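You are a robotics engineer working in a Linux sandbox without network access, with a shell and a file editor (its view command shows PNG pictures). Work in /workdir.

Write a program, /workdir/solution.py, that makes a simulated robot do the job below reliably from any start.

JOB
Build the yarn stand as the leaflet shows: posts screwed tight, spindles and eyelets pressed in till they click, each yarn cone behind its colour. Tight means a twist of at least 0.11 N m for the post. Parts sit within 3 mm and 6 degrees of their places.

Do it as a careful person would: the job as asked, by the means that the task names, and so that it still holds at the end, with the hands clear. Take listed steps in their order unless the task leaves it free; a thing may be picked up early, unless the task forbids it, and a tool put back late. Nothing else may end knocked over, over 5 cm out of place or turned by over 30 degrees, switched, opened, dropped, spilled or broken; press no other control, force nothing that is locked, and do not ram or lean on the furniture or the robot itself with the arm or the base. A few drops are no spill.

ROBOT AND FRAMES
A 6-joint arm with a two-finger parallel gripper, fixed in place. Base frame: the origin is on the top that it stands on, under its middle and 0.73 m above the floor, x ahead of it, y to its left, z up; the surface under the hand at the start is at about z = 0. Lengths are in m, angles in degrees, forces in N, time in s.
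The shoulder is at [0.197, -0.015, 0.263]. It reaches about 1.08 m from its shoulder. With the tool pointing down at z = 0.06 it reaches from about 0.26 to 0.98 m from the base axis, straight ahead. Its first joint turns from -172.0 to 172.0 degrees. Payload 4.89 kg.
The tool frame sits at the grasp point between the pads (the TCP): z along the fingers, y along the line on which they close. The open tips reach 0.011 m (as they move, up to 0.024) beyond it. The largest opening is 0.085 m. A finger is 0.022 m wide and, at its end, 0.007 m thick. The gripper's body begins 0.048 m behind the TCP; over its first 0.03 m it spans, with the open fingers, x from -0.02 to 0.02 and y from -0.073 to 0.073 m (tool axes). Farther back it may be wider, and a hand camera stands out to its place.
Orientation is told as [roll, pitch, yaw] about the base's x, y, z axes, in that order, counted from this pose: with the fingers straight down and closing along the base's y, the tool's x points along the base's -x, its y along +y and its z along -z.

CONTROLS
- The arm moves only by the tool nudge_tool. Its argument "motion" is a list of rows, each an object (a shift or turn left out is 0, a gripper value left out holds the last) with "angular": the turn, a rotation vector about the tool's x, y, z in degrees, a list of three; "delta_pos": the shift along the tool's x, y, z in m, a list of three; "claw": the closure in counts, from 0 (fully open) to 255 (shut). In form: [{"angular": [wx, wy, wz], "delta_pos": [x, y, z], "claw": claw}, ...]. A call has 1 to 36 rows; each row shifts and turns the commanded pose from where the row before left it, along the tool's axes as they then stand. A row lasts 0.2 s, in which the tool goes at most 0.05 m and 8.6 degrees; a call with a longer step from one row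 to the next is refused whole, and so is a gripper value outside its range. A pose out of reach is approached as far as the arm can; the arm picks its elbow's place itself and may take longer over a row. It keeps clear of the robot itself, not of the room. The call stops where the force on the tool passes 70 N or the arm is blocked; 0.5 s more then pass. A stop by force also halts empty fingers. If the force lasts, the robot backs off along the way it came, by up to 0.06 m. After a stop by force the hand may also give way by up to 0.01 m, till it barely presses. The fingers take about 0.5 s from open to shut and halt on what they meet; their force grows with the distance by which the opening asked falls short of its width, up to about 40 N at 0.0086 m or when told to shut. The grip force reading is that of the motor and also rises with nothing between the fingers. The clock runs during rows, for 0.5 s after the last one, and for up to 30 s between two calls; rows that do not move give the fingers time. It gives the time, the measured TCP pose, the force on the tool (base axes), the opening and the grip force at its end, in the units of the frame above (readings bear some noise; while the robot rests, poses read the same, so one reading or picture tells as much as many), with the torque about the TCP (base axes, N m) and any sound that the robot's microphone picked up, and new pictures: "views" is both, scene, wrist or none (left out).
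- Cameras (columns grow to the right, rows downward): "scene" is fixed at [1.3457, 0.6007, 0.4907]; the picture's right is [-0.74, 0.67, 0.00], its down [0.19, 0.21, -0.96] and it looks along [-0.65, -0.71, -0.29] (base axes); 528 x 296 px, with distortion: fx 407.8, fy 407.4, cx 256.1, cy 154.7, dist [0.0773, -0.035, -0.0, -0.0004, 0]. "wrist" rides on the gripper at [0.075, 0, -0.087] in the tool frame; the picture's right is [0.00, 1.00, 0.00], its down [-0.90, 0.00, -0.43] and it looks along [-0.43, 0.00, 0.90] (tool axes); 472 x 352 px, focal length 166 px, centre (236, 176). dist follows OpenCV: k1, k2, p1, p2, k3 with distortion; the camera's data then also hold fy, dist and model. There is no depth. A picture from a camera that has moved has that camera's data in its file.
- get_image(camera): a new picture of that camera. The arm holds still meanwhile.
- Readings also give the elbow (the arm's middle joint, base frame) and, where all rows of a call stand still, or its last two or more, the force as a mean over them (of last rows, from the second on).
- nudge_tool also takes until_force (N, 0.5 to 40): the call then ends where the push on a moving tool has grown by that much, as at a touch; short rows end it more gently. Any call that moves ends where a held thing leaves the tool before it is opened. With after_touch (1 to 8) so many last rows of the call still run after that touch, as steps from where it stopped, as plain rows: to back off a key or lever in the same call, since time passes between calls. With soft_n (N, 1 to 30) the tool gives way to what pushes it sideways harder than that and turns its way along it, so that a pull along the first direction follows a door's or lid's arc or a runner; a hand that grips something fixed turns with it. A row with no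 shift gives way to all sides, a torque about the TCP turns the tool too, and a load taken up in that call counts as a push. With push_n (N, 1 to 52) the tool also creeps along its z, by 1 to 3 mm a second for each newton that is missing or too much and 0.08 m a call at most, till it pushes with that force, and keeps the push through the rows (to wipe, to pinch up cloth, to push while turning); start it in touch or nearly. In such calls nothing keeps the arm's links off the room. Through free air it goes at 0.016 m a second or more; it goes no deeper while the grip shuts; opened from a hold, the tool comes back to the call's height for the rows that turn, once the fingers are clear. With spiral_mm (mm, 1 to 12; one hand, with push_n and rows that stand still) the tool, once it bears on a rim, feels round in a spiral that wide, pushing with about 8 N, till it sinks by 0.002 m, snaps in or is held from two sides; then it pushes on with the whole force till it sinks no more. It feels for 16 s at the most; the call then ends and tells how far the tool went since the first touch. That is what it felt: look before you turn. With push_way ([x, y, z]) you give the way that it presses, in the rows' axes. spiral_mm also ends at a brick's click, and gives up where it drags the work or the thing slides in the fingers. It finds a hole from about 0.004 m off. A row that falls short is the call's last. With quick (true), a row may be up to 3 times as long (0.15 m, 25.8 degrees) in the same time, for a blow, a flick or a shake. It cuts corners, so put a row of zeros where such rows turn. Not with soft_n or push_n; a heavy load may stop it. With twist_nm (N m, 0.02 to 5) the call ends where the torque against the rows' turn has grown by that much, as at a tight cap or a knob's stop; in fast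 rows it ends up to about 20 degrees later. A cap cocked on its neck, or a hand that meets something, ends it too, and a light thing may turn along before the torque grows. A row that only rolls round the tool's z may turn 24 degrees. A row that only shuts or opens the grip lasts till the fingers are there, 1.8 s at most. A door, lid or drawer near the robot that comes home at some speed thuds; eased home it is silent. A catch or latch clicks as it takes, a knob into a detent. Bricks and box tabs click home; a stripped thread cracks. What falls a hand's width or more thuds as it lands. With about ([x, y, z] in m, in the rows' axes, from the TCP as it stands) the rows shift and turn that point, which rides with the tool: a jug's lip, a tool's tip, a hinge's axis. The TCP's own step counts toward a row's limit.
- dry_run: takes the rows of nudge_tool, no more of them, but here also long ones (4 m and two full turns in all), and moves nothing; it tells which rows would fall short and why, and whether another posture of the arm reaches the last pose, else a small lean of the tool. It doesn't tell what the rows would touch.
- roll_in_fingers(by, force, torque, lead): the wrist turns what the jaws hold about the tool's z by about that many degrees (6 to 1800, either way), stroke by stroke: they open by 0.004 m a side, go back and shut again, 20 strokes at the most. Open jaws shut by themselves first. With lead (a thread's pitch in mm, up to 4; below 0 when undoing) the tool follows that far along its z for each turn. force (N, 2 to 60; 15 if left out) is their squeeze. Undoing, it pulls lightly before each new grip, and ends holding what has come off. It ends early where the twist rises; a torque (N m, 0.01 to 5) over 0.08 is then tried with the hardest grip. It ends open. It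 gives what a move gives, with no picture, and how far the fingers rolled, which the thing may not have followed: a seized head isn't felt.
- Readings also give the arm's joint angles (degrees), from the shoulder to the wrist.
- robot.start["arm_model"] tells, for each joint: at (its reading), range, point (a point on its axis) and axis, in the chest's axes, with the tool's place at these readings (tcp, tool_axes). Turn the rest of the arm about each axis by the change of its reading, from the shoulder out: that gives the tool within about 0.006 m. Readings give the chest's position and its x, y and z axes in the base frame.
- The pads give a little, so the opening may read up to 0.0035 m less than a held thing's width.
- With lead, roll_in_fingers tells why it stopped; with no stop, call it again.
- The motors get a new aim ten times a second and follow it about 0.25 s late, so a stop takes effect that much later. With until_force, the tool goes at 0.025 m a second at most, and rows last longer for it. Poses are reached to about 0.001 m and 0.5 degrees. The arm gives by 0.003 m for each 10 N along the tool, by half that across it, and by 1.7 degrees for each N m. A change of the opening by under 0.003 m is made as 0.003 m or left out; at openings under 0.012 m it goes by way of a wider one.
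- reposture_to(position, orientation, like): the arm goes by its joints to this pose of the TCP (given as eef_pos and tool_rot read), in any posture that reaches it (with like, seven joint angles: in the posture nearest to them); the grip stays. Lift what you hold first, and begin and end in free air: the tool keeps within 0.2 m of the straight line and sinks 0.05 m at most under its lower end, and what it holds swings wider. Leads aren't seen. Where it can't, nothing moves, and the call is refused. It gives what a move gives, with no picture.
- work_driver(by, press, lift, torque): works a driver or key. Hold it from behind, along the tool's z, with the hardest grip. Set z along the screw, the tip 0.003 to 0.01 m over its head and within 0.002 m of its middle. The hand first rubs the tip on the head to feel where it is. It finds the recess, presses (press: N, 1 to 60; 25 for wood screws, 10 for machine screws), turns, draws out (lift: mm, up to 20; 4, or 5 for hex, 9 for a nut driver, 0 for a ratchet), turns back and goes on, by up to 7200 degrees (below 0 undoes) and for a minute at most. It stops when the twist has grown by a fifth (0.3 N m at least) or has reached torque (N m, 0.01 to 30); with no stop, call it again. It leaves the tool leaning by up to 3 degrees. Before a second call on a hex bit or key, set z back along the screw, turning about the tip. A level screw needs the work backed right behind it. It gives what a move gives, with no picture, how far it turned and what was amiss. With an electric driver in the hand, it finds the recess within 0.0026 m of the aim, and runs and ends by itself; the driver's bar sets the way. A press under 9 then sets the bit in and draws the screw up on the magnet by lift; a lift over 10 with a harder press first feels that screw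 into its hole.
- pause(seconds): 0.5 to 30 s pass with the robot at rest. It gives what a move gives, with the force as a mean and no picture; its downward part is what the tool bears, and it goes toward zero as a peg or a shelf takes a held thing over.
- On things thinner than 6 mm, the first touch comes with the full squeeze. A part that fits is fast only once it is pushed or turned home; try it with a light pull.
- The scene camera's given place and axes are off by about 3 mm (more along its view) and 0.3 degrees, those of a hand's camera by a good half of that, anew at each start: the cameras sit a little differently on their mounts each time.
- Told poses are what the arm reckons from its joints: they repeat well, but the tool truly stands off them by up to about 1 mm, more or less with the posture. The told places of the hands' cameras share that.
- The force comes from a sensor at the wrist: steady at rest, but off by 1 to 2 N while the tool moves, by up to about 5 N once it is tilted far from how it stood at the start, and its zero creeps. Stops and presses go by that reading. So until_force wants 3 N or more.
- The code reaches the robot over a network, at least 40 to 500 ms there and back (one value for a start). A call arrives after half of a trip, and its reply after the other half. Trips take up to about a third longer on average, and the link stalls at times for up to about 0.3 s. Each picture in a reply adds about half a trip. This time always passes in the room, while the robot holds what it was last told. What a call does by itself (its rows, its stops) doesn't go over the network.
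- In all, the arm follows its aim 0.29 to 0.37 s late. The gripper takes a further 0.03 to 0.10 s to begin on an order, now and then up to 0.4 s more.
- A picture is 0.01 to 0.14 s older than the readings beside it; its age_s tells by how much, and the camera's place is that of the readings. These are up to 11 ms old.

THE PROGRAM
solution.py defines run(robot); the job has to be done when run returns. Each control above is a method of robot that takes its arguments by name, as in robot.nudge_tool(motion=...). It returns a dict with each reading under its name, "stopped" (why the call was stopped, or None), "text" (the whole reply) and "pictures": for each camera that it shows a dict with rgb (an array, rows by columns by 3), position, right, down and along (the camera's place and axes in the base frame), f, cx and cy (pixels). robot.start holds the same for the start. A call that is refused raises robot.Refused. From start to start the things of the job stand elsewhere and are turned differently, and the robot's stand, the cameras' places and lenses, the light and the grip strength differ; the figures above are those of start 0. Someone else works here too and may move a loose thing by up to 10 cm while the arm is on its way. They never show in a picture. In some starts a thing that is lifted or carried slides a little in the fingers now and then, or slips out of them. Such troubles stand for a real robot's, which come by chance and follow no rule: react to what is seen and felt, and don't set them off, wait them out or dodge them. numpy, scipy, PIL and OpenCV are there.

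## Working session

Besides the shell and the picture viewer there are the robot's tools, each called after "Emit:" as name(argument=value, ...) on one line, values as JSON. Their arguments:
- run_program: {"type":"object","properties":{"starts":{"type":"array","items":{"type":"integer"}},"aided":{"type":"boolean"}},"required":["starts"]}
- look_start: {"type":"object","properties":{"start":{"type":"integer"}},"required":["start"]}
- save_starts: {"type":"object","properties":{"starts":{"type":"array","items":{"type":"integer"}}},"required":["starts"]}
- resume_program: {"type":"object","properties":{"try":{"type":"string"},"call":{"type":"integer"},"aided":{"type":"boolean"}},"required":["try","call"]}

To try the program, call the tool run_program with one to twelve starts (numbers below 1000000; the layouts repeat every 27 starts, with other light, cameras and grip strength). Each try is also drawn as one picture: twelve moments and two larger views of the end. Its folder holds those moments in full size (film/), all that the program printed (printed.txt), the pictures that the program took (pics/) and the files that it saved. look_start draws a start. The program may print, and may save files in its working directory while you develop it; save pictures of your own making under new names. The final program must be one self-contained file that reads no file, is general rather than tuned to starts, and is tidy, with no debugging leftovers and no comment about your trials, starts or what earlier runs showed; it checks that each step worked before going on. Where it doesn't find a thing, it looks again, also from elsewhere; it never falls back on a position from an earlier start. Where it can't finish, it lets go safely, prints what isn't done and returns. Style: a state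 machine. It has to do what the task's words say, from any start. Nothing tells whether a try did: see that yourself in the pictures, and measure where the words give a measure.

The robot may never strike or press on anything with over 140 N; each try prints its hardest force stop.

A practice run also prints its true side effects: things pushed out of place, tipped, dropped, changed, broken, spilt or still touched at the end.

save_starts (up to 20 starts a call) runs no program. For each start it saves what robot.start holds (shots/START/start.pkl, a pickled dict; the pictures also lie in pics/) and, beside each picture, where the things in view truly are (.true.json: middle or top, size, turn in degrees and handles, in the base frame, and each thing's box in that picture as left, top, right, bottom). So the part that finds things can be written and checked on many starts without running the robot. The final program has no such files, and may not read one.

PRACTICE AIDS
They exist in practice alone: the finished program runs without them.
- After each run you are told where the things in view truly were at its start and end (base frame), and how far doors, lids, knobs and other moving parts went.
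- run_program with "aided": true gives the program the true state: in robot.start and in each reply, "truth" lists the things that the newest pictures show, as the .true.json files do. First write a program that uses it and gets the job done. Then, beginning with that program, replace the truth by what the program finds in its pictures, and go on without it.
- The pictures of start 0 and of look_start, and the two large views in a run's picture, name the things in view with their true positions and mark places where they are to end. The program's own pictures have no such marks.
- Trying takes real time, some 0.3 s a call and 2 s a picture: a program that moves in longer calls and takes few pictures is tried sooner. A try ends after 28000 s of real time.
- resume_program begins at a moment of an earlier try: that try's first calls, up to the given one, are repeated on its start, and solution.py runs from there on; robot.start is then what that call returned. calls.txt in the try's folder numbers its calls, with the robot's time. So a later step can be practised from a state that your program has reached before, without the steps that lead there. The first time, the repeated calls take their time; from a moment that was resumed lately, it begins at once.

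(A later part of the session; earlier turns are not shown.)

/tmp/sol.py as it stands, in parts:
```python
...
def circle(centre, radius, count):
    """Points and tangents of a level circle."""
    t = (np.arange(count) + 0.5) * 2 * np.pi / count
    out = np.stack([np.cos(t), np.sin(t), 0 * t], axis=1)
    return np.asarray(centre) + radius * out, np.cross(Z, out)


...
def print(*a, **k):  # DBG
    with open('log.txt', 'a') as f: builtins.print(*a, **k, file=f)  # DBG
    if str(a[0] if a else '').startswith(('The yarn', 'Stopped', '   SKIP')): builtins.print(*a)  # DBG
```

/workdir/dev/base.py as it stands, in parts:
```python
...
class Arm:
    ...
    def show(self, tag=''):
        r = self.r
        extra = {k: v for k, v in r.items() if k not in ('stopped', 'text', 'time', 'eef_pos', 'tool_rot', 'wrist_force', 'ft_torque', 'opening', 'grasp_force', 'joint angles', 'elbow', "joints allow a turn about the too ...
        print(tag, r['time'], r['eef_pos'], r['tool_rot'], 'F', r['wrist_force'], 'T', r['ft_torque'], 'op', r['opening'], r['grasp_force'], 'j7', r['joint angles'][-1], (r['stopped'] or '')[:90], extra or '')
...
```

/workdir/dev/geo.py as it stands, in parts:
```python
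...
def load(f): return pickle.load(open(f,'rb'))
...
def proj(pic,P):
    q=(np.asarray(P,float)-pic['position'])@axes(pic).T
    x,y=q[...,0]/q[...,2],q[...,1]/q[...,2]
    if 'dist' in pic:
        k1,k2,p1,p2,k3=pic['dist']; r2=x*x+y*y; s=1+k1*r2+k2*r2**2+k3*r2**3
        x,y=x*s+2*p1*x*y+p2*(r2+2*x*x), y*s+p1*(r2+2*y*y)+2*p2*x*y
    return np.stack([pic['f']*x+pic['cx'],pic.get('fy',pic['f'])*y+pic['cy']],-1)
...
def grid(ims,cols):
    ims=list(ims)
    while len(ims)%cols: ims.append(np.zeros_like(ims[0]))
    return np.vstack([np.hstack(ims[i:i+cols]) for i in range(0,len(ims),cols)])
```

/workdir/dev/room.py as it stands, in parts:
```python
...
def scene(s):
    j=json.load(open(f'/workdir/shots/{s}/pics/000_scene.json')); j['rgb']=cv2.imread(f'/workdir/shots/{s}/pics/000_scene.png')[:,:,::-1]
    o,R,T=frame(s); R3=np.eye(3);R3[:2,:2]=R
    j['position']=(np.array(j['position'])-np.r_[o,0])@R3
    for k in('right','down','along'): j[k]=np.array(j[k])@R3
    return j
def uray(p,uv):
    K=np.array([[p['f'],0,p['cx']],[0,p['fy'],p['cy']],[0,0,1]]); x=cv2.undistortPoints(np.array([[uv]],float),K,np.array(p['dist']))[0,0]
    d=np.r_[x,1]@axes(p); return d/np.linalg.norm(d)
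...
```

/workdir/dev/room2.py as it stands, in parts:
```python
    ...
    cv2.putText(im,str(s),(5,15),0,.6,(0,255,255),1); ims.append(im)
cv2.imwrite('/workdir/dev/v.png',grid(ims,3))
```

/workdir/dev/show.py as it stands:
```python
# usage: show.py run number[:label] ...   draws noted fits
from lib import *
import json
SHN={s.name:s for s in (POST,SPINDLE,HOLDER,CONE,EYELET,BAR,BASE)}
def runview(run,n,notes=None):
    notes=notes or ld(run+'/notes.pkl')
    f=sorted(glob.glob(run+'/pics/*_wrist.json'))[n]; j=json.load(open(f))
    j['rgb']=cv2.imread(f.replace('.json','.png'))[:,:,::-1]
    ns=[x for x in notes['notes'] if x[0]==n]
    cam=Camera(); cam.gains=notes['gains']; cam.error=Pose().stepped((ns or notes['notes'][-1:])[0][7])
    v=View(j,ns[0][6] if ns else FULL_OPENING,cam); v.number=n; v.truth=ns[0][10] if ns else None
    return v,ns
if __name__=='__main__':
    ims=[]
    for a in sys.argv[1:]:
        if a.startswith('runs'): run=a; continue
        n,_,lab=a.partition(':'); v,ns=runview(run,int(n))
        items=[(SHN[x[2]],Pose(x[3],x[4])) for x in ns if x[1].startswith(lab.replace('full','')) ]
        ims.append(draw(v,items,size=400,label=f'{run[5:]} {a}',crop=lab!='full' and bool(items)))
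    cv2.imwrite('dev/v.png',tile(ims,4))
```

```bash
cd /workdir && for s in 0 3 4 5 7 9 11 12 13 17 20; do echo "=== $s"; awk '/FIND eyelet/{f=1} f' runs/015_start$s/log.txt | grep -E "grasp value|gripped|probe|TROUBLE|PRESS" | awk '/grasp value/{printf "\n T%s r%s",$5,$9} /gripped/{printf " g%s",$2} /probe/{match($0,/height [-0-9.]+/); printf " %s",substr($0,RSTART+7,RLENGTH-7)} /TROUBLE/{printf " X"} /PRESS/{printf " OK"}' | cut -c1-150 | head -9; echo; done
```

```text
=== 0

 T0 r-27 g0.0220 13.8 13.8 13.8 13.8 13.8 13.8 13.8 13.8 13.9 13.9 13.9 13.9 14.1 14.1 14.2 14.2 14.1 14.2 13.5 13.5 14.0 14.0 13.9 13.9 13.0 12.3 14.
 T0 r-27
 T0 r-27 g0.0205 X
 T0 r-27
 T0 r-26 g0.0220 11.2 10.7 11.7 11.8 11.9 11.9 10.4 10.4 12.1 12.1 12.0 12.1 11.6 11.5 12.7 12.7 12.8 12.8 12.4 11.3 12.9 12.9 12.9 12.9 11.5 5.7 13.5
 T0 r-26
 T0 r-26 g0.0220 13.9 13.9 13.9 13.9 13.9 13.9 14.0 14.0 14.0 14.0 14.2 14.2 14.2 14.2 14.2 14.2 14.2 14.2 13.6 13.6 13.9 13.9 14.1 14.1 13.5 13.3 14.
 T0 r-26

=== 3

 T0 r156 g0.0220 3.5 OK
 T0 r157 g0.0220 3.7 OK
 T7 r-23 g0.0220 9.2 9.3 9.4 3.0 OK
 T14 r-43 g0.0204 9.7 3.6 OK

=== 4

 T0 r-4
 T0 r6
 T0 r6 g0.0221 3.7 OK
 T7 r-4 g0.0221 9.5 9.5 10.4 10.3 10.8 10.8 3.2 OK
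 T14 r16 g0.0000 X
 T14 r16 g0.0000 X
 T14 r16 g0.0000 X
 T14 r16 g0.0000 X

=== 5

 T0 r156 g0.0221 9.4 3.3 OK
 T0 r157 g0.0221 14.2 14.1 14.2 14.2 13.4 13.2 14.2 14.2 13.9 13.9 14.0 14.0 13.8 13.8 14.1 14.1 13.3 12.7 14.3 14.3 13.8 13.8 14.1 14.1 14.1 14.1 13.
 T0 r157
 T0 r157 g0.0208 3.2 OK
 T0 r158 g0.0221 3.3 OK
 T14 r41 g0.0000 X
 T14 r41 g0.0000 X
 T14 r41 g0.0000 X

=== 7

 T0 r158 g0.0220 10.3 9.9 11.2 11.2 10.2 10.0 11.6 11.6 11.2 11.0 11.8 11.8 12.1 12.1 12.2 12.2 12.6 12.6 12.5 12.5 12.6 12.6 12.8 12.8 12.7 12.7 12.8
 T0 r158 g0.0220 13.5 13.5 13.3 13.3 13.5 13.5 13.6 13.6 13.4 13.4 13.6 13.6 13.6 13.6 13.6 13.6 13.7 13.7 13.5 13.5 13.8 13.8 13.9 13.9 13.8 13.8 13.
 T0 r158
 T0 r158 g0.0220 11.1 11.1 11.3 11.3 10.7 10.0 11.8 11.8 10.9 10.6 12.0 12.0 12.2 12.2 12.2 12.2 4.6 OK
 T0 r159 g0.0220 11.0 11.0 11.3 11.3 10.5 10.0 11.6 11.6 11.7 11.7 11.8 11.8 12.0 12.0 10.1 4.6 OK
 T0 r160 g0.0220 13.8 13.8 14.1 14.1 14.2 14.2 14.0 14.0 14.0 14.0 14.4 14.4 14.1 14.1 13.8 13.8 14.0 14.0 14.1 14.1 14.1 14.1 14.1 14.1 14.3 14.3 14.
 T0 r160
 T0 r160 g0.0220 11.2 11.2 11.5 11.5 11.6 11.6 12.0 12.0 12.1 12.1 12.0 12.0 12.3 12.3 12.3 12.3 12.5 12.5 12.8 12.8 12.8 12.8 13.1 13.1 12.9 12.9 12.

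=== 9

 T0 r156 g0.0218 13.8 13.8 13.5 13.5 11.9 11.9 13.1 13.1 12.7 12.7 12.6 12.6 12.8 12.8 12.6 12.6 10.9 4.5 OK
 T0 r158 g0.0218 10.2 10.3 10.1 9.7 9.9 9.9 11.0 11.0 9.7 9.2 11.2 11.2 11.5 11.5 11.4 11.4 9.8 3.9 OK
 T7 r-1 g0.0203 10.8 10.6 3.5 OK
 T0 r-70 g0.0218 10.9 11.0 10.1 10.2 11.6 11.7 11.5 11.5 12.0 12.0 11.8 11.9 4.5 OK

=== 11

 T0 r159 g0.0220 3.1 OK
 T0 r160 g0.0220 8.8 2.9 OK
 T0 r161 g0.0220 3.1 OK
 T7 r12 g0.0203 9.8 3.7 OK

=== 12

 T0 r155 g0.0220 3.6 OK
 T0 r156 g0.0220 10.1 9.4 3.7 OK
 T0 r157 g0.0220 10.0 3.9 OK
 T0 r128 g0.0213 4.1 OK

=== 13

 T0 r-27 g0.0220 9.5 9.5 9.3 9.3 10.4 10.4 8.6 3.0 OK
 T0 r-26 g0.0220 9.5 9.6 9.3 9.3 11.1 11.1 9.6 9.6 10.4 10.4 10.2 10.2 3.7 OK
 T0 r-24 g0.0220 9.6 9.5 9.0 9.0 9.9 9.9 3.5 OK
 T0 r-53 g0.0212 3.4 OK

=== 17

 T0 r-30 g0.0221 14.9 14.8 14.6 14.6 15.1 15.1 15.2 15.2 15.5 15.5 15.0 15.0 15.5 15.5 14.9 14.9 15.9 15.8 14.5 14.5 16.1 16.1 15.3 15.3 15.8 15.8 15.
 T0 r-30 X
 T0 r-30 X
 T0 r-30 X
 T0 r-30 g0.0000 X
 T0 r-30 g0.0000 X
 T0 r-30 X
 T0 r-30 g0.0000 X

=== 20

 T0 r-26 g0.0220 3.3 OK
 T0 r-24 g0.0220 10.5 10.3 9.5 9.5 10.7 10.7 9.9 9.4 11.3 11.1 11.2 11.2 11.2 10.9 12.1 12.1 12.2 12.2 11.2 11.2 12.4 12.4 12.5 12.5 10.7 4.7 OK
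 T7 r-3 g0.0204 3.6 OK
 T0 r-72 g0.0220 10.9 10.8 10.5 10.5 11.5 11.5 11.0 11.0 4.4 OK
```

```bash
cd /workdir && grep -n -E "FIND eyelet" runs/015_start0/log.txt | head -2; awk '/FIND eyelet/{f=1} f' runs/015_start0/log.txt | head -42 | cut -c1-150; awk '/FIND eyelet/{f=1} f' runs/015_start7/log.txt | head -24 | cut -c1-150
```

```text
454: 588.3 FIND eyelet at +105 mm from the middle of the base
568: 724.7 FIND eyelet at +105 mm from the middle of the base
 588.3 FIND eyelet at +105 mm from the middle of the base
   grasp value 0.0223 tilt 0 op 0.042 roll -27 span 0.625
   #78 refit eyelet q 0.76 [-0.83  0.06  0.02  0.    0.    0.  ] err [-119.5    -0.36   -0.07]
 592.1 TAKE 
   #79 refit eyelet q 0.72 [-0.18 -0.04  0.04  0.    0.    0.  ] err [-119.68   -0.4    -0.04]
   grasp miss [-0.22 -0.6   0.14]
   gripped 0.0220 40.0 [-0.08  0.24  0.39] [-0.03  0.01 -0.01]
 598.6 CARRY 
   placing value 0.0076
   in hand kept 0.50 slid 0.59 [-2.12 -0.07  3.23 -0.    0.46 -0.  ]
   #80 hand eyelet q 0.59 [-2.12 -0.07  3.23 -0.    0.46 -0.  ] err [-240.03 -119.    266.23]
   #80 base base q 0.78 [-1.52 -0.27 -0.    0.    0.   -0.02]  
   #80 built in guide bar q 0.76 [ 1.59 -0.44 -0.03 -0.    0.    0.03] err [ 0.13 -1.01 -0.1 ]
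 601.8 INSERT 
   in hand kept 0.68 slid 0.69 [ 0.04 -0.02 -0.17 -0.    0.06  0.  ]
   #81 hand eyelet q 0.68 [-0.02 -0.02 -0.06 -0.    0.01  0.  ] err [-237.49 -119.46  186.01]
   #81 base base q 0.82 [ 1.75  0.07  0.   -0.    0.    0.04]  
   #81 built in guide bar q 0.78 [-1.47  0.15 -0.07 -0.    0.01  0.07] err [ 0.41 -0.79 -0.18]
   line up [-0.18  1.07]   line up [-0.18 -0.53]   line up [0.82 0.07]
   probe [0. 0.] height 13.8 miss [0.72 0.17] [-0.2  0.4  0.7]
   probe [0. 0.] height 13.8 miss [0.42 0.07] [-0.2  0.3  0.5]
   in hand kept 0.69 slid 0.69 [ 0.2   0.01 -0.27 -0.   -0.24 -0.  ]
   #82 hand eyelet q 0.69 [-0.03  0.04 -0.02  0.   -0.   -0.  ] err [-237.75 -118.7   184.77]
   #82 base base q 0.80 [-0.05  0.13  0.    0.   -0.   -0.04]  
   #82 built in guide bar q 0.76 [-0.03 -0.   -0.08 -0.    0.02  0.03] err [ 0.33 -0.67 -0.26]
   line up [0.08 0.33]   line up [-0.02  0.33]   line up [-0.02  0.23]
   probe [0. 0.] height 13.8 miss [-0.12 -0.07] [-0.5  0.   0.8]
   probe [0. 0.] height 13.8 miss [-0.22  0.03] [-0.1  0.   1.2]
   in hand kept 0.71 slid 0.71 [ 0.21 -0.02 -0.14  0.   -0.32 -0.  ]
   #83 hand eyelet q 0.71 [ 0.03 -0.01  0.01  0.   -0.01  0.  ] err [-237.33 -118.6   184.78]
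   #83 base base q 0.81 [ 0.15  0.02  0.    0.   -0.   -0.  ]  
   #83 built in guide bar q 0.76 [ 0.04 -0.07 -0.06 -0.    0.01  0.01] err [ 0.53 -0.72 -0.32]
   line up [-0.46  0.01]   line up [ 1.14 -0.09]   line up [-0.66  0.01]
   probe [1.1 0. ] height 13.8 miss [-1.76  0.11] [-0.4  0.2  0.8]
   probe [1.1 0. ] height 13.8 miss [-1.86  0.21] [-0.4  0.1  0.8]
   in hand kept 0.68 slid 0.68 [-0.39  0.05  0.46  0.    0.18  0.  ]
   #84 hand eyelet q 0.68 [-0.04  0.02  0.01  0.   -0.01 -0.  ] err [-237.45 -118.79  185.  ]
   #84 base base q 0.79 [ 0.13 -0.06 -0.   -0.    0.    0.03]  
   #84 built in guide bar q 0.79 [-0.17  0.04 -0.03 -0.    0.   -0.07] err [ 0.49 -0.74 -0.35]
   line up [0.34 0.29]   line up [0.44 0.19]   line up [-0.56 -0.51]
   probe [-1.1  0. ] height 13.8 miss [ 0.54 -0.51] [-0.2  0.   0.8]
   probe [-1.1  0. ] height 13.8 miss [ 0.44 -0.41] [-0.5 -0.1  0.9]
 697.8 FIND eyelet at +105 mm from the middle of the base
   grasp value 0.0222 tilt 0 op 0.042 roll 158 span 0.661
   #87 refit eyelet q 0.75 [ 0.58 -0.11  0.03  0.    0.    0.  ] err [-118.78    0.03   -0.36]
 702.0 TAKE 
   #88 refit eyelet q 0.73 [-0.06  0.01  0.05  0.    0.    0.  ] err [-118.72    0.03   -0.3 ]
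   grasp miss [ 0.38  0.03 -0.1 ]
   gripped 0.0220 38.4 [-0.4   0.19  0.5 ] [-0.06 -0.07  0.03]
 709.7 CARRY 
   placing value 0.0075
   in hand kept 0.63 slid 0.65 [-1.78 -0.16  3.16 -0.    0.67 -0.  ]
   #89 hand eyelet q 0.63 [ 0.12 -0.16  0.6  -0.   -0.02 -0.  ] err [-239.18 -120.87  263.53]
   #89 base base q 0.77 [-0.65 -0.15  0.    0.   -0.   -0.01]  
   #89 built in guide bar q 0.72 [-1.18  1.27 -0.02  0.   -0.    0.06] err [ 0.58 -0.62 -0.1 ]
 712.4 INSERT 
   in hand kept 0.68 slid 0.71 [-1.95 -0.07  2.49 -0.    0.76  0.  ]
   #90 hand eyelet q 0.68 [-0.17 -0.04  0.13 -0.   -0.01 -0.  ] err [-238.15 -122.01  185.36]
   #90 base base q 0.67 [-1.31  4.05 -0.   -0.   -0.   -1.85]  
   #90 built in guide bar q 0.39 [-1.18  0.17 -0.   -0.   -0.    0.15] err [ 0.37  3.18 -0.1 ]
   line up [ 0.01 -0.24]   line up [-0.09 -0.24]   line up [-0.19  0.76]
   probe [0. 0.] height 10.3 miss [-0.79  0.46] [-0.2 -0.1  1. ]
   probe [0. 0.] height 9.9 miss [-0.65  0.07] [0.4 0.2 1.5]
   in hand kept 0.72 slid 0.74 [-1.78  0.03  2.48 -0.    0.56 -0.  ]
   #91 hand eyelet q 0.72 [-0.11 -0.02  0.22 -0.   -0.02  0.  ] err [-239.21 -121.69  185.58]
   #91 base base q 0.62 [-0.62  0.83 -0.    0.   -0.   -0.38]  
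```

```bash
cd /workdir && sed -n 292,302p runs/015_start20/log.txt | cut -c1-130; sed -n 328,337p runs/015_start20/log.txt | cut -c1-130;  sed -n 362,371p runs/015_start20/log.txt | cut -c1-130; for s in 0 3 4 5 7 9 11 12 13 17 20 25; do echo -n "$s: "; awk '/FIND/{n=$3" "$4} /gripped/{ if (n ~ /cone|yarn/) printf " %s/%s",$2,$3}' runs/015_start$s/log.txt; echo; done; echo; grep -H "in hand" runs/015_start*/log.txt runs/014*/log.txt | awk '$7>$5+0.08' | cut -c10-130
```

```text
 467.3 FIND white yarn cone at +105 mm from the middle of the base
   grasp value 0.0191 tilt 14 op 0.060 roll -55 span 0.790
   #54 refit yarn cone q 0.68 [-0.46  1.43 -0.05  0.    0.    0.  ] err [-0.13 -1.18 -0.23]
 472.0 TAKE 
   #55 refit yarn cone q 0.75 [ 0.72  0.3  -0.06  0.    0.    0.  ] err [ 0.44 -0.65 -0.28]
   grasp miss [-0.47 -0.76 -0.1 ]
   gripped 0.0424 30.3 [-0.41 -0.09  2.43] [ 0.08 -0.03  0.05]
   ! 480.1 None stopped in row 3: the held thing left the tool; the commanded pose is now the measured one
   TROUBLE the yarn cone slipped out of the fingers
 480.1 RETRY 
 482.7 FIND white yarn cone at +105 mm from the middle of the base
   #61 refit yarn cone q 0.86 [-0.41  0.2  -0.22  0.    0.    0.  ] err [-0.07 -1.38 -0.25]
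 514.7 TAKE 
   #62 refit yarn cone q 0.82 [ 0.24  0.12 -0.2   0.    0.    0.  ] err [ 0.2  -1.35 -0.44]
   grasp miss [ 0.07 -0.78  0.08]
   gripped 0.0424 31.0 [-0.4   0.09  0.35] [ 0.02 -0.09  0.04]
 522.5 CARRY 
   placing value 0.0237
   ! 524.1 thud stopped in row 5: the held thing left the tool; the commanded pose is now the measured one
   TROUBLE the yarn cone slipped out of the fingers
 524.1 RETRY 
 556.3 FIND black yarn cone at -35 mm from the middle of the base
   grasp value 0.0231 tilt 0 op 0.060 roll -46 span 0.758
   #68 refit yarn cone q 0.85 [-0.14  1.24 -0.15  0.    0.    0.  ] err [-0.06 -1.16 -0.14]
 559.8 TAKE 
   #69 refit yarn cone q 0.84 [-0.22 -0.16 -0.24  0.    0.    0.  ] err [-0.25 -1.35 -0.38]
   grasp miss [ 0.54 -0.14 -0.17]
   gripped 0.0420 31.1 [0.45 0.04 0.72] [0.   0.06 0.04]
   ! 567.6 None stopped in row 3: the held thing left the tool; the commanded pose is now the measured one
   TROUBLE the yarn cone slipped out of the fingers
 567.6 RETRY 
0:  0.0235/32.3 0.0231/29.9 0.0231/31.9 0.0411/18.9 0.0425/23.3 0.0425/23.6 0.0420/22.7
3:  0.0237/44.1 0.0231/43.8 0.0237/44.2 0.0237/44.2 0.0424/35.1 0.0424/43.1 0.0404/25.8 0.0424/43.7
4:  0.0221/38.8 0.0232/49.3 0.0241/49.3 0.0423/29.8 0.0420/28.4 0.0412/24.8
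5:  0.0236/46.4 0.0223/36.3 0.0244/39.0 0.0240/46.0 0.0221/36.9 0.0413/23.2 0.0424/27.2 0.0404/22.0 0.0424/27.8
7:  0.0240/38.0 0.0228/38.1 0.0224/38.3 0.0240/38.3 0.0416/22.8 0.0424/23.2 0.0420/22.6 0.0424/29.7
9:  0.0238/39.0 0.0242/38.7 0.0238/38.2 0.0413/22.0 0.0425/22.4 0.0406/19.2
11:  0.0224/49.0 0.0234/49.1 0.0224/48.9 0.0224/49.2 0.0413/33.1 0.0423/43.4 0.0413/30.5 0.0423/43.4
12:  0.0224/50.6 0.0224/50.8 0.0239/51.3 0.0239/50.8 0.0243/43.3 0.0424/40.9 0.0424/40.4 0.0420/38.9 0.0428/50.4
13:  0.0224/23.2 0.0224/23.6 0.0232/29.4 0.0224/25.9 0.0416/17.0 0.0424/23.1 0.0420/19.5 0.0424/20.6
17:  0.0224/32.8 0.0240/41.9 0.0403/19.4 0.0419/24.9
20:  0.0224/31.5 0.0239/31.4 0.0237/31.6 0.0424/30.3 0.0424/31.3 0.0424/31.0 0.0424/31.1 0.0420/31.1 0.0420/27.7
25:  0.0230/34.4 0.0240/34.5 0.0230/34.8 0.0240/34.3 0.0413/20.8 0.0422/27.0 0.0403/20.0 0.0422/26.3

start0/log.txt:   in hand kept 0.50 slid 0.59 [-2.12 -0.07  3.23 -0.    0.46 -0.  ]
start0/log.txt:   in hand kept 0.62 slid 0.72 [-1.74  0.06  3.21 -0.   -1.1  -0.  ]
start0/log.txt:   in hand kept 0.59 slid 0.67 [-1.91  0.12  4.24 -0.   -0.88  0.  ]
start0/log.txt:   in hand kept 0.63 slid 0.72 [-1.32 -0.08  3.35 -0.   -0.73  0.  ]
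start17/log.txt:   in hand kept 0.24 slid 0.34 [-0.8   0.3   5.65  0.01 -3.83 -0.59]
start17/log.txt:   in hand kept 0.38 slid 0.53 [-7.12 -0.39  5.21  0.   -4.9   0.47]
start25/log.txt:   in hand kept 0.57 slid 0.72 [-3.22 -0.03  2.9   0.09 -0.18 -0.  ]
start5/log.txt:   in hand kept 0.56 slid 0.71 [-2.54 -0.25  4.73 -0.09 -1.57 -0.  ]
start5/log.txt:   in hand kept 0.58 slid 0.67 [ 0.7  -0.07 -1.2   0.04 -1.66  0.  ]
start5/log.txt:   in hand kept 0.51 slid 0.63 [-2.13  0.09  3.93  0.   -0.53 -0.  ]
start7/log.txt:   in hand kept 0.61 slid 0.70 [-0.34 -0.05  3.44  0.04 -2.34 -0.  ]
start7/log.txt:   in hand kept 0.54 slid 0.63 [-1.88 -0.17  4.05 -0.    0.06  0.  ]
start9/log.txt:   in hand kept 0.52 slid 0.63 [-1.27 -0.24  2.48 -0.07 -1.22  0.  ]
start9/log.txt:   in hand kept 0.55 slid 0.67 [-1.47 -0.06  3.49  0.   -1.21 -0.  ]grep: runs/014*/log.txt: No such file or directory
```

```bash
cd /workdir && sed -n 298,320p runs/015_start9/log.txt | cut -c1-130; echo ...; sed -n 436,446p runs/015_start9/log.txt | cut -c1-130; echo ==12; sed -n 80,93p runs/015_start12/log.txt | cut -c1-130; sed -n 527,531p runs/015_start12/log.txt| cut -c1-130; echo ==25; sed -n 392,400p runs/015_start25/log.txt | cut -c1-130; grep -n -B8 -A3 "kept 0.57 slid 0.72" runs/015_start25/log.txt | cut -c1-130; echo ==17; sed -n 359,385p runs/015_start17/log.txt | cut -c1-130
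```

```text
   found cone holder 
   found cone holder 0.63(0.101 -0.247)
   found cone holder 0.57(0.100 -0.246) 0.39(0.646 -0.283) 0.37(0.500 -0.286) 0.35(0.567 -0.292)
   grasp value 0.0181 tilt 7 op 0.043 roll -20 span 0.152
   #73 refit cone holder q 0.43 [ 0.5  -1.89 -2.73  0.   -0.   -0.  ] err [-1.27 -2.2  -2.9 ]
 489.7 TAKE 
   #74 refit cone holder q 0.00 [0. 0. 0. 0. 0. 0.] err [-1.27 -2.2  -2.9 ]
   TROUBLE the cone holder is no longer between the fingers
 492.9 RETRY 
 495.6 FIND cone holder at -105 mm from the middle of the base
   grasp value 0.0200 tilt 7 op 0.043 roll -20 span 0.153
   #75 refit cone holder q 0.44 [-0.99  0.27  1.65 -0.   -0.    0.  ] err [-1.   -1.21 -1.25]
 497.2 TAKE 
   #76 refit cone holder q 0.00 [ 0.01  0.19  0.02 -0.   -0.   -0.  ] err [-0.81 -1.22 -1.23]
   TROUBLE the cone holder is no longer between the fingers
 500.4 RETRY 
 503.0 FIND cone holder at -105 mm from the middle of the base
   grasp value 0.0194 tilt 7 op 0.043 roll -20 span 0.153
   #77 refit cone holder q 0.40 [ 0.38 -0.4  -0.26 -0.    0.   -0.  ] err [-1.39 -1.59 -1.51]
   found cone holder 
   found cone holder 0.63(0.101 -0.246)
   grasp value 0.0185 tilt 7 op 0.043 roll -20 span 0.152
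   #79 refit cone holder q 0.39 [-0.08 -1.05  0.42  0.    0.    0.  ] err [-1.25 -1.48 -1.51]
...
   #128 base base q 0.85 [-0.21 -0.03 -0.   -0.    0.   -0.01]  
   line up [0.58 0.27]   line up [-0.52 -0.85]   line up [ 0.48 -0.15]
   probe [0. 0.] height 52.9 miss [-0.02 -0.05] [-0.6  0.3 -0.9]
 665.9 LOWER 
   lowered height 0.6 [-0.1  0.   0.3] [0.02 0.   0.01]
 670.3 CHECK 
   ! 670.9 None stopped in row 1: the force on the tool passed its limit at 70 N (the readings are from after the stop); the comma
   #129 base base q 0.83 [ 0.78 -0.07  0.    0.    0.   -0.06]  
   #129 check yarn cone q 0.75 [ 0.07 -0.01  2.1   0.16 -0.53  0.  ] err [ 0.46 -0.58  1.97]
 672.4 NEXT_STEP 
 672.4 FIND red yarn cone at +35 mm from the middle of the base
==12
 217.0 NEXT_STEP 
 217.0 FIND spindle at +105 mm from the middle of the base
   grasp value 0.0207 tilt 0 op 0.032 roll -25 span 0.293
   #19 refit spindle q 0.62 [ 0.49 -0.1  -0.02  0.    0.    0.  ]  
 222.2 TAKE 
   #20 refit spindle q 0.40 [-0.05 -0.31 -0.04  0.    0.    0.  ]  
   TROUBLE the spindle is no longer between the fingers
 226.2 RETRY 
 228.8 FIND spindle at +105 mm from the middle of the base
   grasp value 0.0223 tilt 0 op 0.032 roll -25 span 0.293
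   #21 refit spindle q 0.55 [ 0.01 -0.27 -0.03  0.    0.    0.  ]  
 229.8 TAKE 
   #22 refit spindle q 0.47 [ 0.16 -0.04 -0.07  0.    0.    0.  ]  
   grasp miss [ 0.25 -0.63 -0.04]
   press 9.0 z -1.4 [-1.2  1.1 16.9] ['snap']
 744.7 CHECK 
   #105 base base q 0.73 [ 1.11 -0.3  -0.   -0.    0.    0.03]  
   #105 check eyelet q 0.77 [-0.56 -0.25  4.04  0.01 -0.28 -0.  ] err [-376.29 -122.07  167.23]
   CHECK FAILED
==25
 696.4 NEXT_STEP 
 696.4 FIND guide bar at +0 mm from the middle of the base
   grasp value -0.0008 tilt 0 op 0.050 roll 144 span 0.475
   #82 refit guide bar q 0.94 [-0.54  0.    0.1  -0.    0.    0.03] err [ 0.22 -0.7   0.18]
   grasp value -0.0007 tilt 0 op 0.050 roll 144 span 0.474
   #83 refit guide bar q 0.94 [ 0.28  0.01 -0.19 -0.   -0.   -0.02] err [ 0.5  -0.69 -0.01]
 703.7 TAKE 
   TROUBLE the fingers met something on their way down
 707.0 RETRY 
114-   grasp value 0.0235 tilt 0 op 0.032 roll -53 span 0.286
115-   #25 refit spindle q 0.87 [-0.27 -0.32 -0.01  0.    0.    0.  ]  
116- 288.2 TAKE 
117-   #26 refit spindle q 0.78 [ 0.04 -0.22  0.02  0.    0.    0.  ]  
118-   grasp miss [-0.11 -0.34  0.38]
119-   gripped 0.0122 35.2 [0.73 0.02 0.08] [-0.01  0.11  0.01]
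120- 297.7 CARRY 
121-   placing value 0.0239
122:   in hand kept 0.57 slid 0.72 [-3.22 -0.03  2.9   0.09 -0.18 -0.  ]
123-   #27 hand spindle q 0.72 [-3.22 -0.03  2.9   0.09 -0.18 -0.  ]  
124-   #27 base base q 0.86 [ 0.39  0.39  0.   -0.    0.    0.03]  
125- 301.2 INSERT 
==17
 633.9 CARRY 
   placing value 0.0236
   route margin -0.016
   in hand kept 0.24 slid 0.34 [-0.8   0.3   5.65  0.01 -3.83 -0.59]
   #62 hand guide bar q 0.34 [-0.8   0.3   5.65  0.01 -3.83 -0.59] err [-1.32  0.25  5.8 ]
   #62 base base q 0.80 [ 0.85 -0.42 -0.    0.   -0.    0.07]  
   placing value 0.0240
   in hand kept 0.39 slid 0.42 [-7.18 -0.09  5.34  0.   -4.84 -0.22]
   #63 hand guide bar q 0.39 [-0.03  0.06  0.11  0.    0.05 -0.48] err [-0.54  0.29  5.6 ]
   #63 base base q 0.77 [ 0.22 -0.13 -0.   -0.    0.    0.04]  
 639.4 INSERT 
   in hand kept 0.38 slid 0.53 [-7.12 -0.39  5.21  0.   -4.9   0.47]
   #64 hand guide bar q 0.53 [-7.12 -0.39  5.21  0.   -4.9   0.47] err [-4.55 -4.82 11.63]
   #64 base base q 0.84 [ 0.14  0.06  0.    0.    0.   -0.  ]  
   in hand kept 0.53 slid 0.53 [-0.12 -0.13 -0.01  0.   -0.48  0.07]
   #65 hand guide bar q 0.53 [-0.03 -0.1   0.    0.   -0.18  0.05] err [-4.   -4.32 11.43]
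   #65 base base q 0.84 [ 0.09  0.03 -0.   -0.    0.   -0.05]  
   line up [-0.74 -0.43]   line up [-0.74 -0.13]   line up [-0.04 -0.13]
   probe [0. 0.] height 20.3 miss [0.17 0.45] [ 2.7  2.8 -0.3]
   probe [0. 0.] height 19.8 miss [0.06 0.26] [3.6 3.9 1.1]
   in hand kept 0.49 slid 0.50 [ 0.09 -0.1  -0.36 -0.   -0.82  0.1 ]
   #66 hand guide bar q 0.49 [ 0.01 -0.02 -0.02  0.   -0.2   0.09] err [-3.69 -3.92 11.69]
   #66 base base q 0.85 [-0.38  0.08  0.   -0.   -0.    0.05]  
   line up [-0.19 -0.34]   line up [-0.09  0.06]   line up [-0.39  0.16]
   probe [0. 0.] height 19.5 miss [-0.49  0.06] [ 1.   1.9 -0.2]
   probe [0. 0.] height 19.3 miss [-0.49 -0.24] [1.  2.  0.2]
   in hand kept 0.48 slid 0.50 [ 0.09 -0.1  -0.32 -0.   -0.53  0.34]
```

```bash
cd /workdir && cat > dev/pole.py <<'E'
from room import *
def sceneb(s):
    j=json.load(open(f'/workdir/shots/{s}/pics/000_scene.json')); j['rgb']=cv2.imread(f'/workdir/shots/{s}/pics/000_scene.png')[:,:,::-1]; j['position']=np.array(j['position']); return j
obs=[(0,np.array((741,30))/1.8),(17,np.array((738,120))/1.8),(20,np.array((700,150))/1.8),(18,np.array((1633-1268,60))/1.2),(5,np.array((350,400-355))/1.2),(2,np.array((990-634,400-355))/1.2)]
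A=np.zeros((2,2));b=np.zeros(2)
for s,uv in obs:
    p=sceneb(s); d=uray(p,uv)[:2]; d/=np.linalg.norm(d); M=np.eye(2)-np.outer(d,d); A+=M; b+=M@p['position'][:2]
x=np.linalg.solve(A,b); print(x)
def L(a,b,n=30): return np.linspace(a,b,n)
t=np.linspace(0,2*np.pi,24)
def C(c,r): return np.array(c)+r*np.c_[np.cos(t),np.sin(t),0*t]
x0,x1,y0,y1=-.15,.15,-.215,.11
lines=[(C((*x,z),.03),(0,0,255)) for z in(.12,.3,.5)]+[(np.concatenate([L((x0,y0,z),(x1,y0,z)),L((x1,y0,z),(x1,y1,z)),L((x0,y1,z),(x1,y1,z)),L((x0,y0,z),(x0,y1,z))]),(0,255,0)) for z in(.07,.1)]+[(C((0,0,0),.11),(255,0,0)),(C((0.06,0,.11),.075),(255,255,0))]
ims=[]
for s in (0,17,20,18,5,2):
    p=sceneb(s); im=cv2.convertScaleAbs(cv2.resize(p['rgb'][:,:,::-1],None,fx=3,fy=3,interpolation=cv2.INTER_CUBIC),alpha=1.4)
    for P,c in lines:
        for u in proj(p,P): cv2.circle(im,tuple(np.round(u*3).astype(int)),1,c,-1)
    c=(proj(p,np.array([0,-.03,.2]))*3).astype(int); im=cv2.getRectSubPix(im,(560,480),(float(c[0]),float(c[1])))
    cv2.putText(im,str(s),(5,15),0,.6,(0,255,255),1); ims.append(im)
cv2.imwrite('/workdir/dev/v.png',grid(ims,3))
import pickle; print(pickle.load(open('/workdir/shots/0/start.pkl','rb'))['arm_model'])
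E
cd dev && python pole.py
```

```text
[-0.08844707 -0.16970846]
{'at': [-96.13, 19.14, 0.0, 85.38, 104.58, 90.0, -96.07], 'range': [[-170.0, 170.0], [-95.0, 112.0], [0.0, 0.0], [2.0, 164.0], [-66.0, 273.0], [-170.0, 170.0], [-175.0, 175.0]], 'point': [[0.06, 0.0, 0.0], [0.1972, -0.0147, 0.0], [0.1972, -0.0147, 0.0], [0.0521, -0.1393, 0.4016], [0.0116, -0.5166, 0.3033], [0.1379, -0.5301, 0.3033], [0.1272, -0.6297, 0.2034]], 'axis': [[0.0, 0.0, 1.0], [0.9943, -0.1067, 0.0], [0.0, 0.0, 0.0], [0.9943, -0.1067, 0.0], [-0.9943, 0.1067, 0.0], [0.1067, 0.9943, -0.0011], [-0.0001, -0.0011, -1.0]], 'slides': [False, False, False, False, False, False, False], 'tcp': [0.1272, -0.6298, 0.0614], 'tool_axes': [[-1.0, 0.001, 0.0001], [0.001, 1.0, -0.0011], [-0.0001, -0.0011, -1.0]]}
```

View /workdir/dev/v.png

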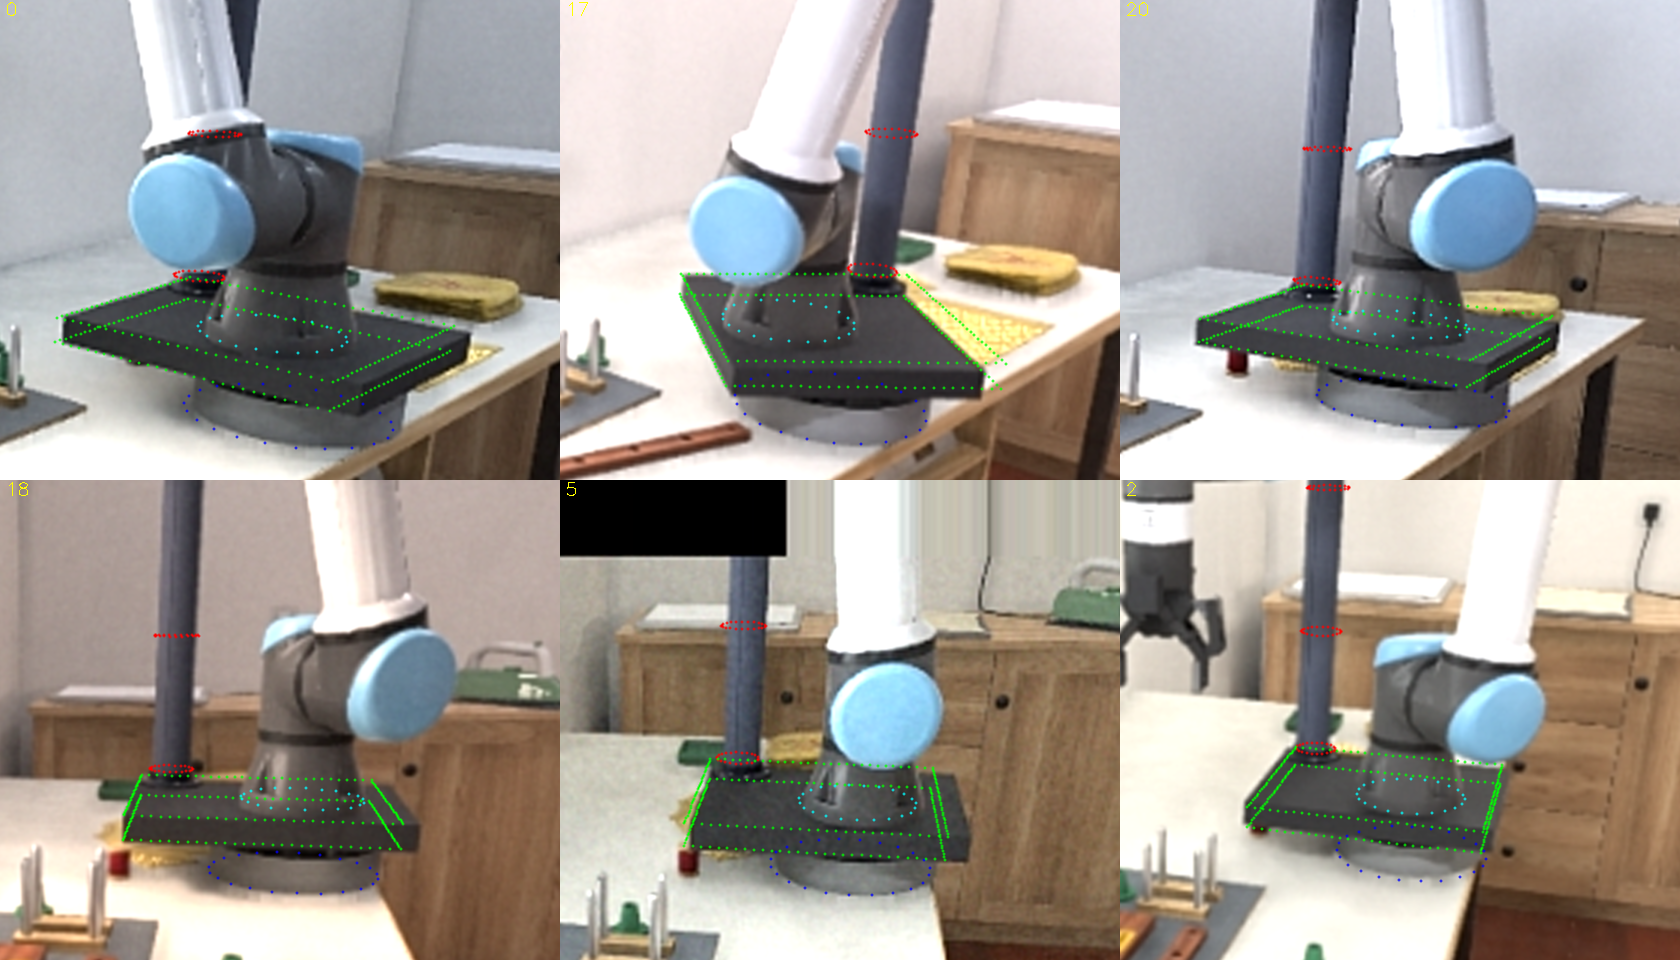

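```bash
cd /workdir
python dev/show.py runs/015_start4 91 92 91:full 83 85:hand runs/015_start0 80:hand 81:hand runs/015_start9 73:full 74:full 129:full runs/015_start17 62:full 64:full; grep -n "#12[6-9]" -B3 runs/015_start9/log.txt | grep -E "placing|grasp value"; grep -h "placing value" runs/015*/log.txt | awk '{print $3}' | sort -n | head -12 | tr '\n' ' '
```

```text
422-   grasp value 0.0232 tilt 0 op 0.060 roll 108 span 0.768
429-   placing value 0.0200
0.0071 0.0071 0.0072 0.0072 0.0072 0.0072 0.0073 0.0073 0.0073 0.0073 0.0073 0.0074 
```

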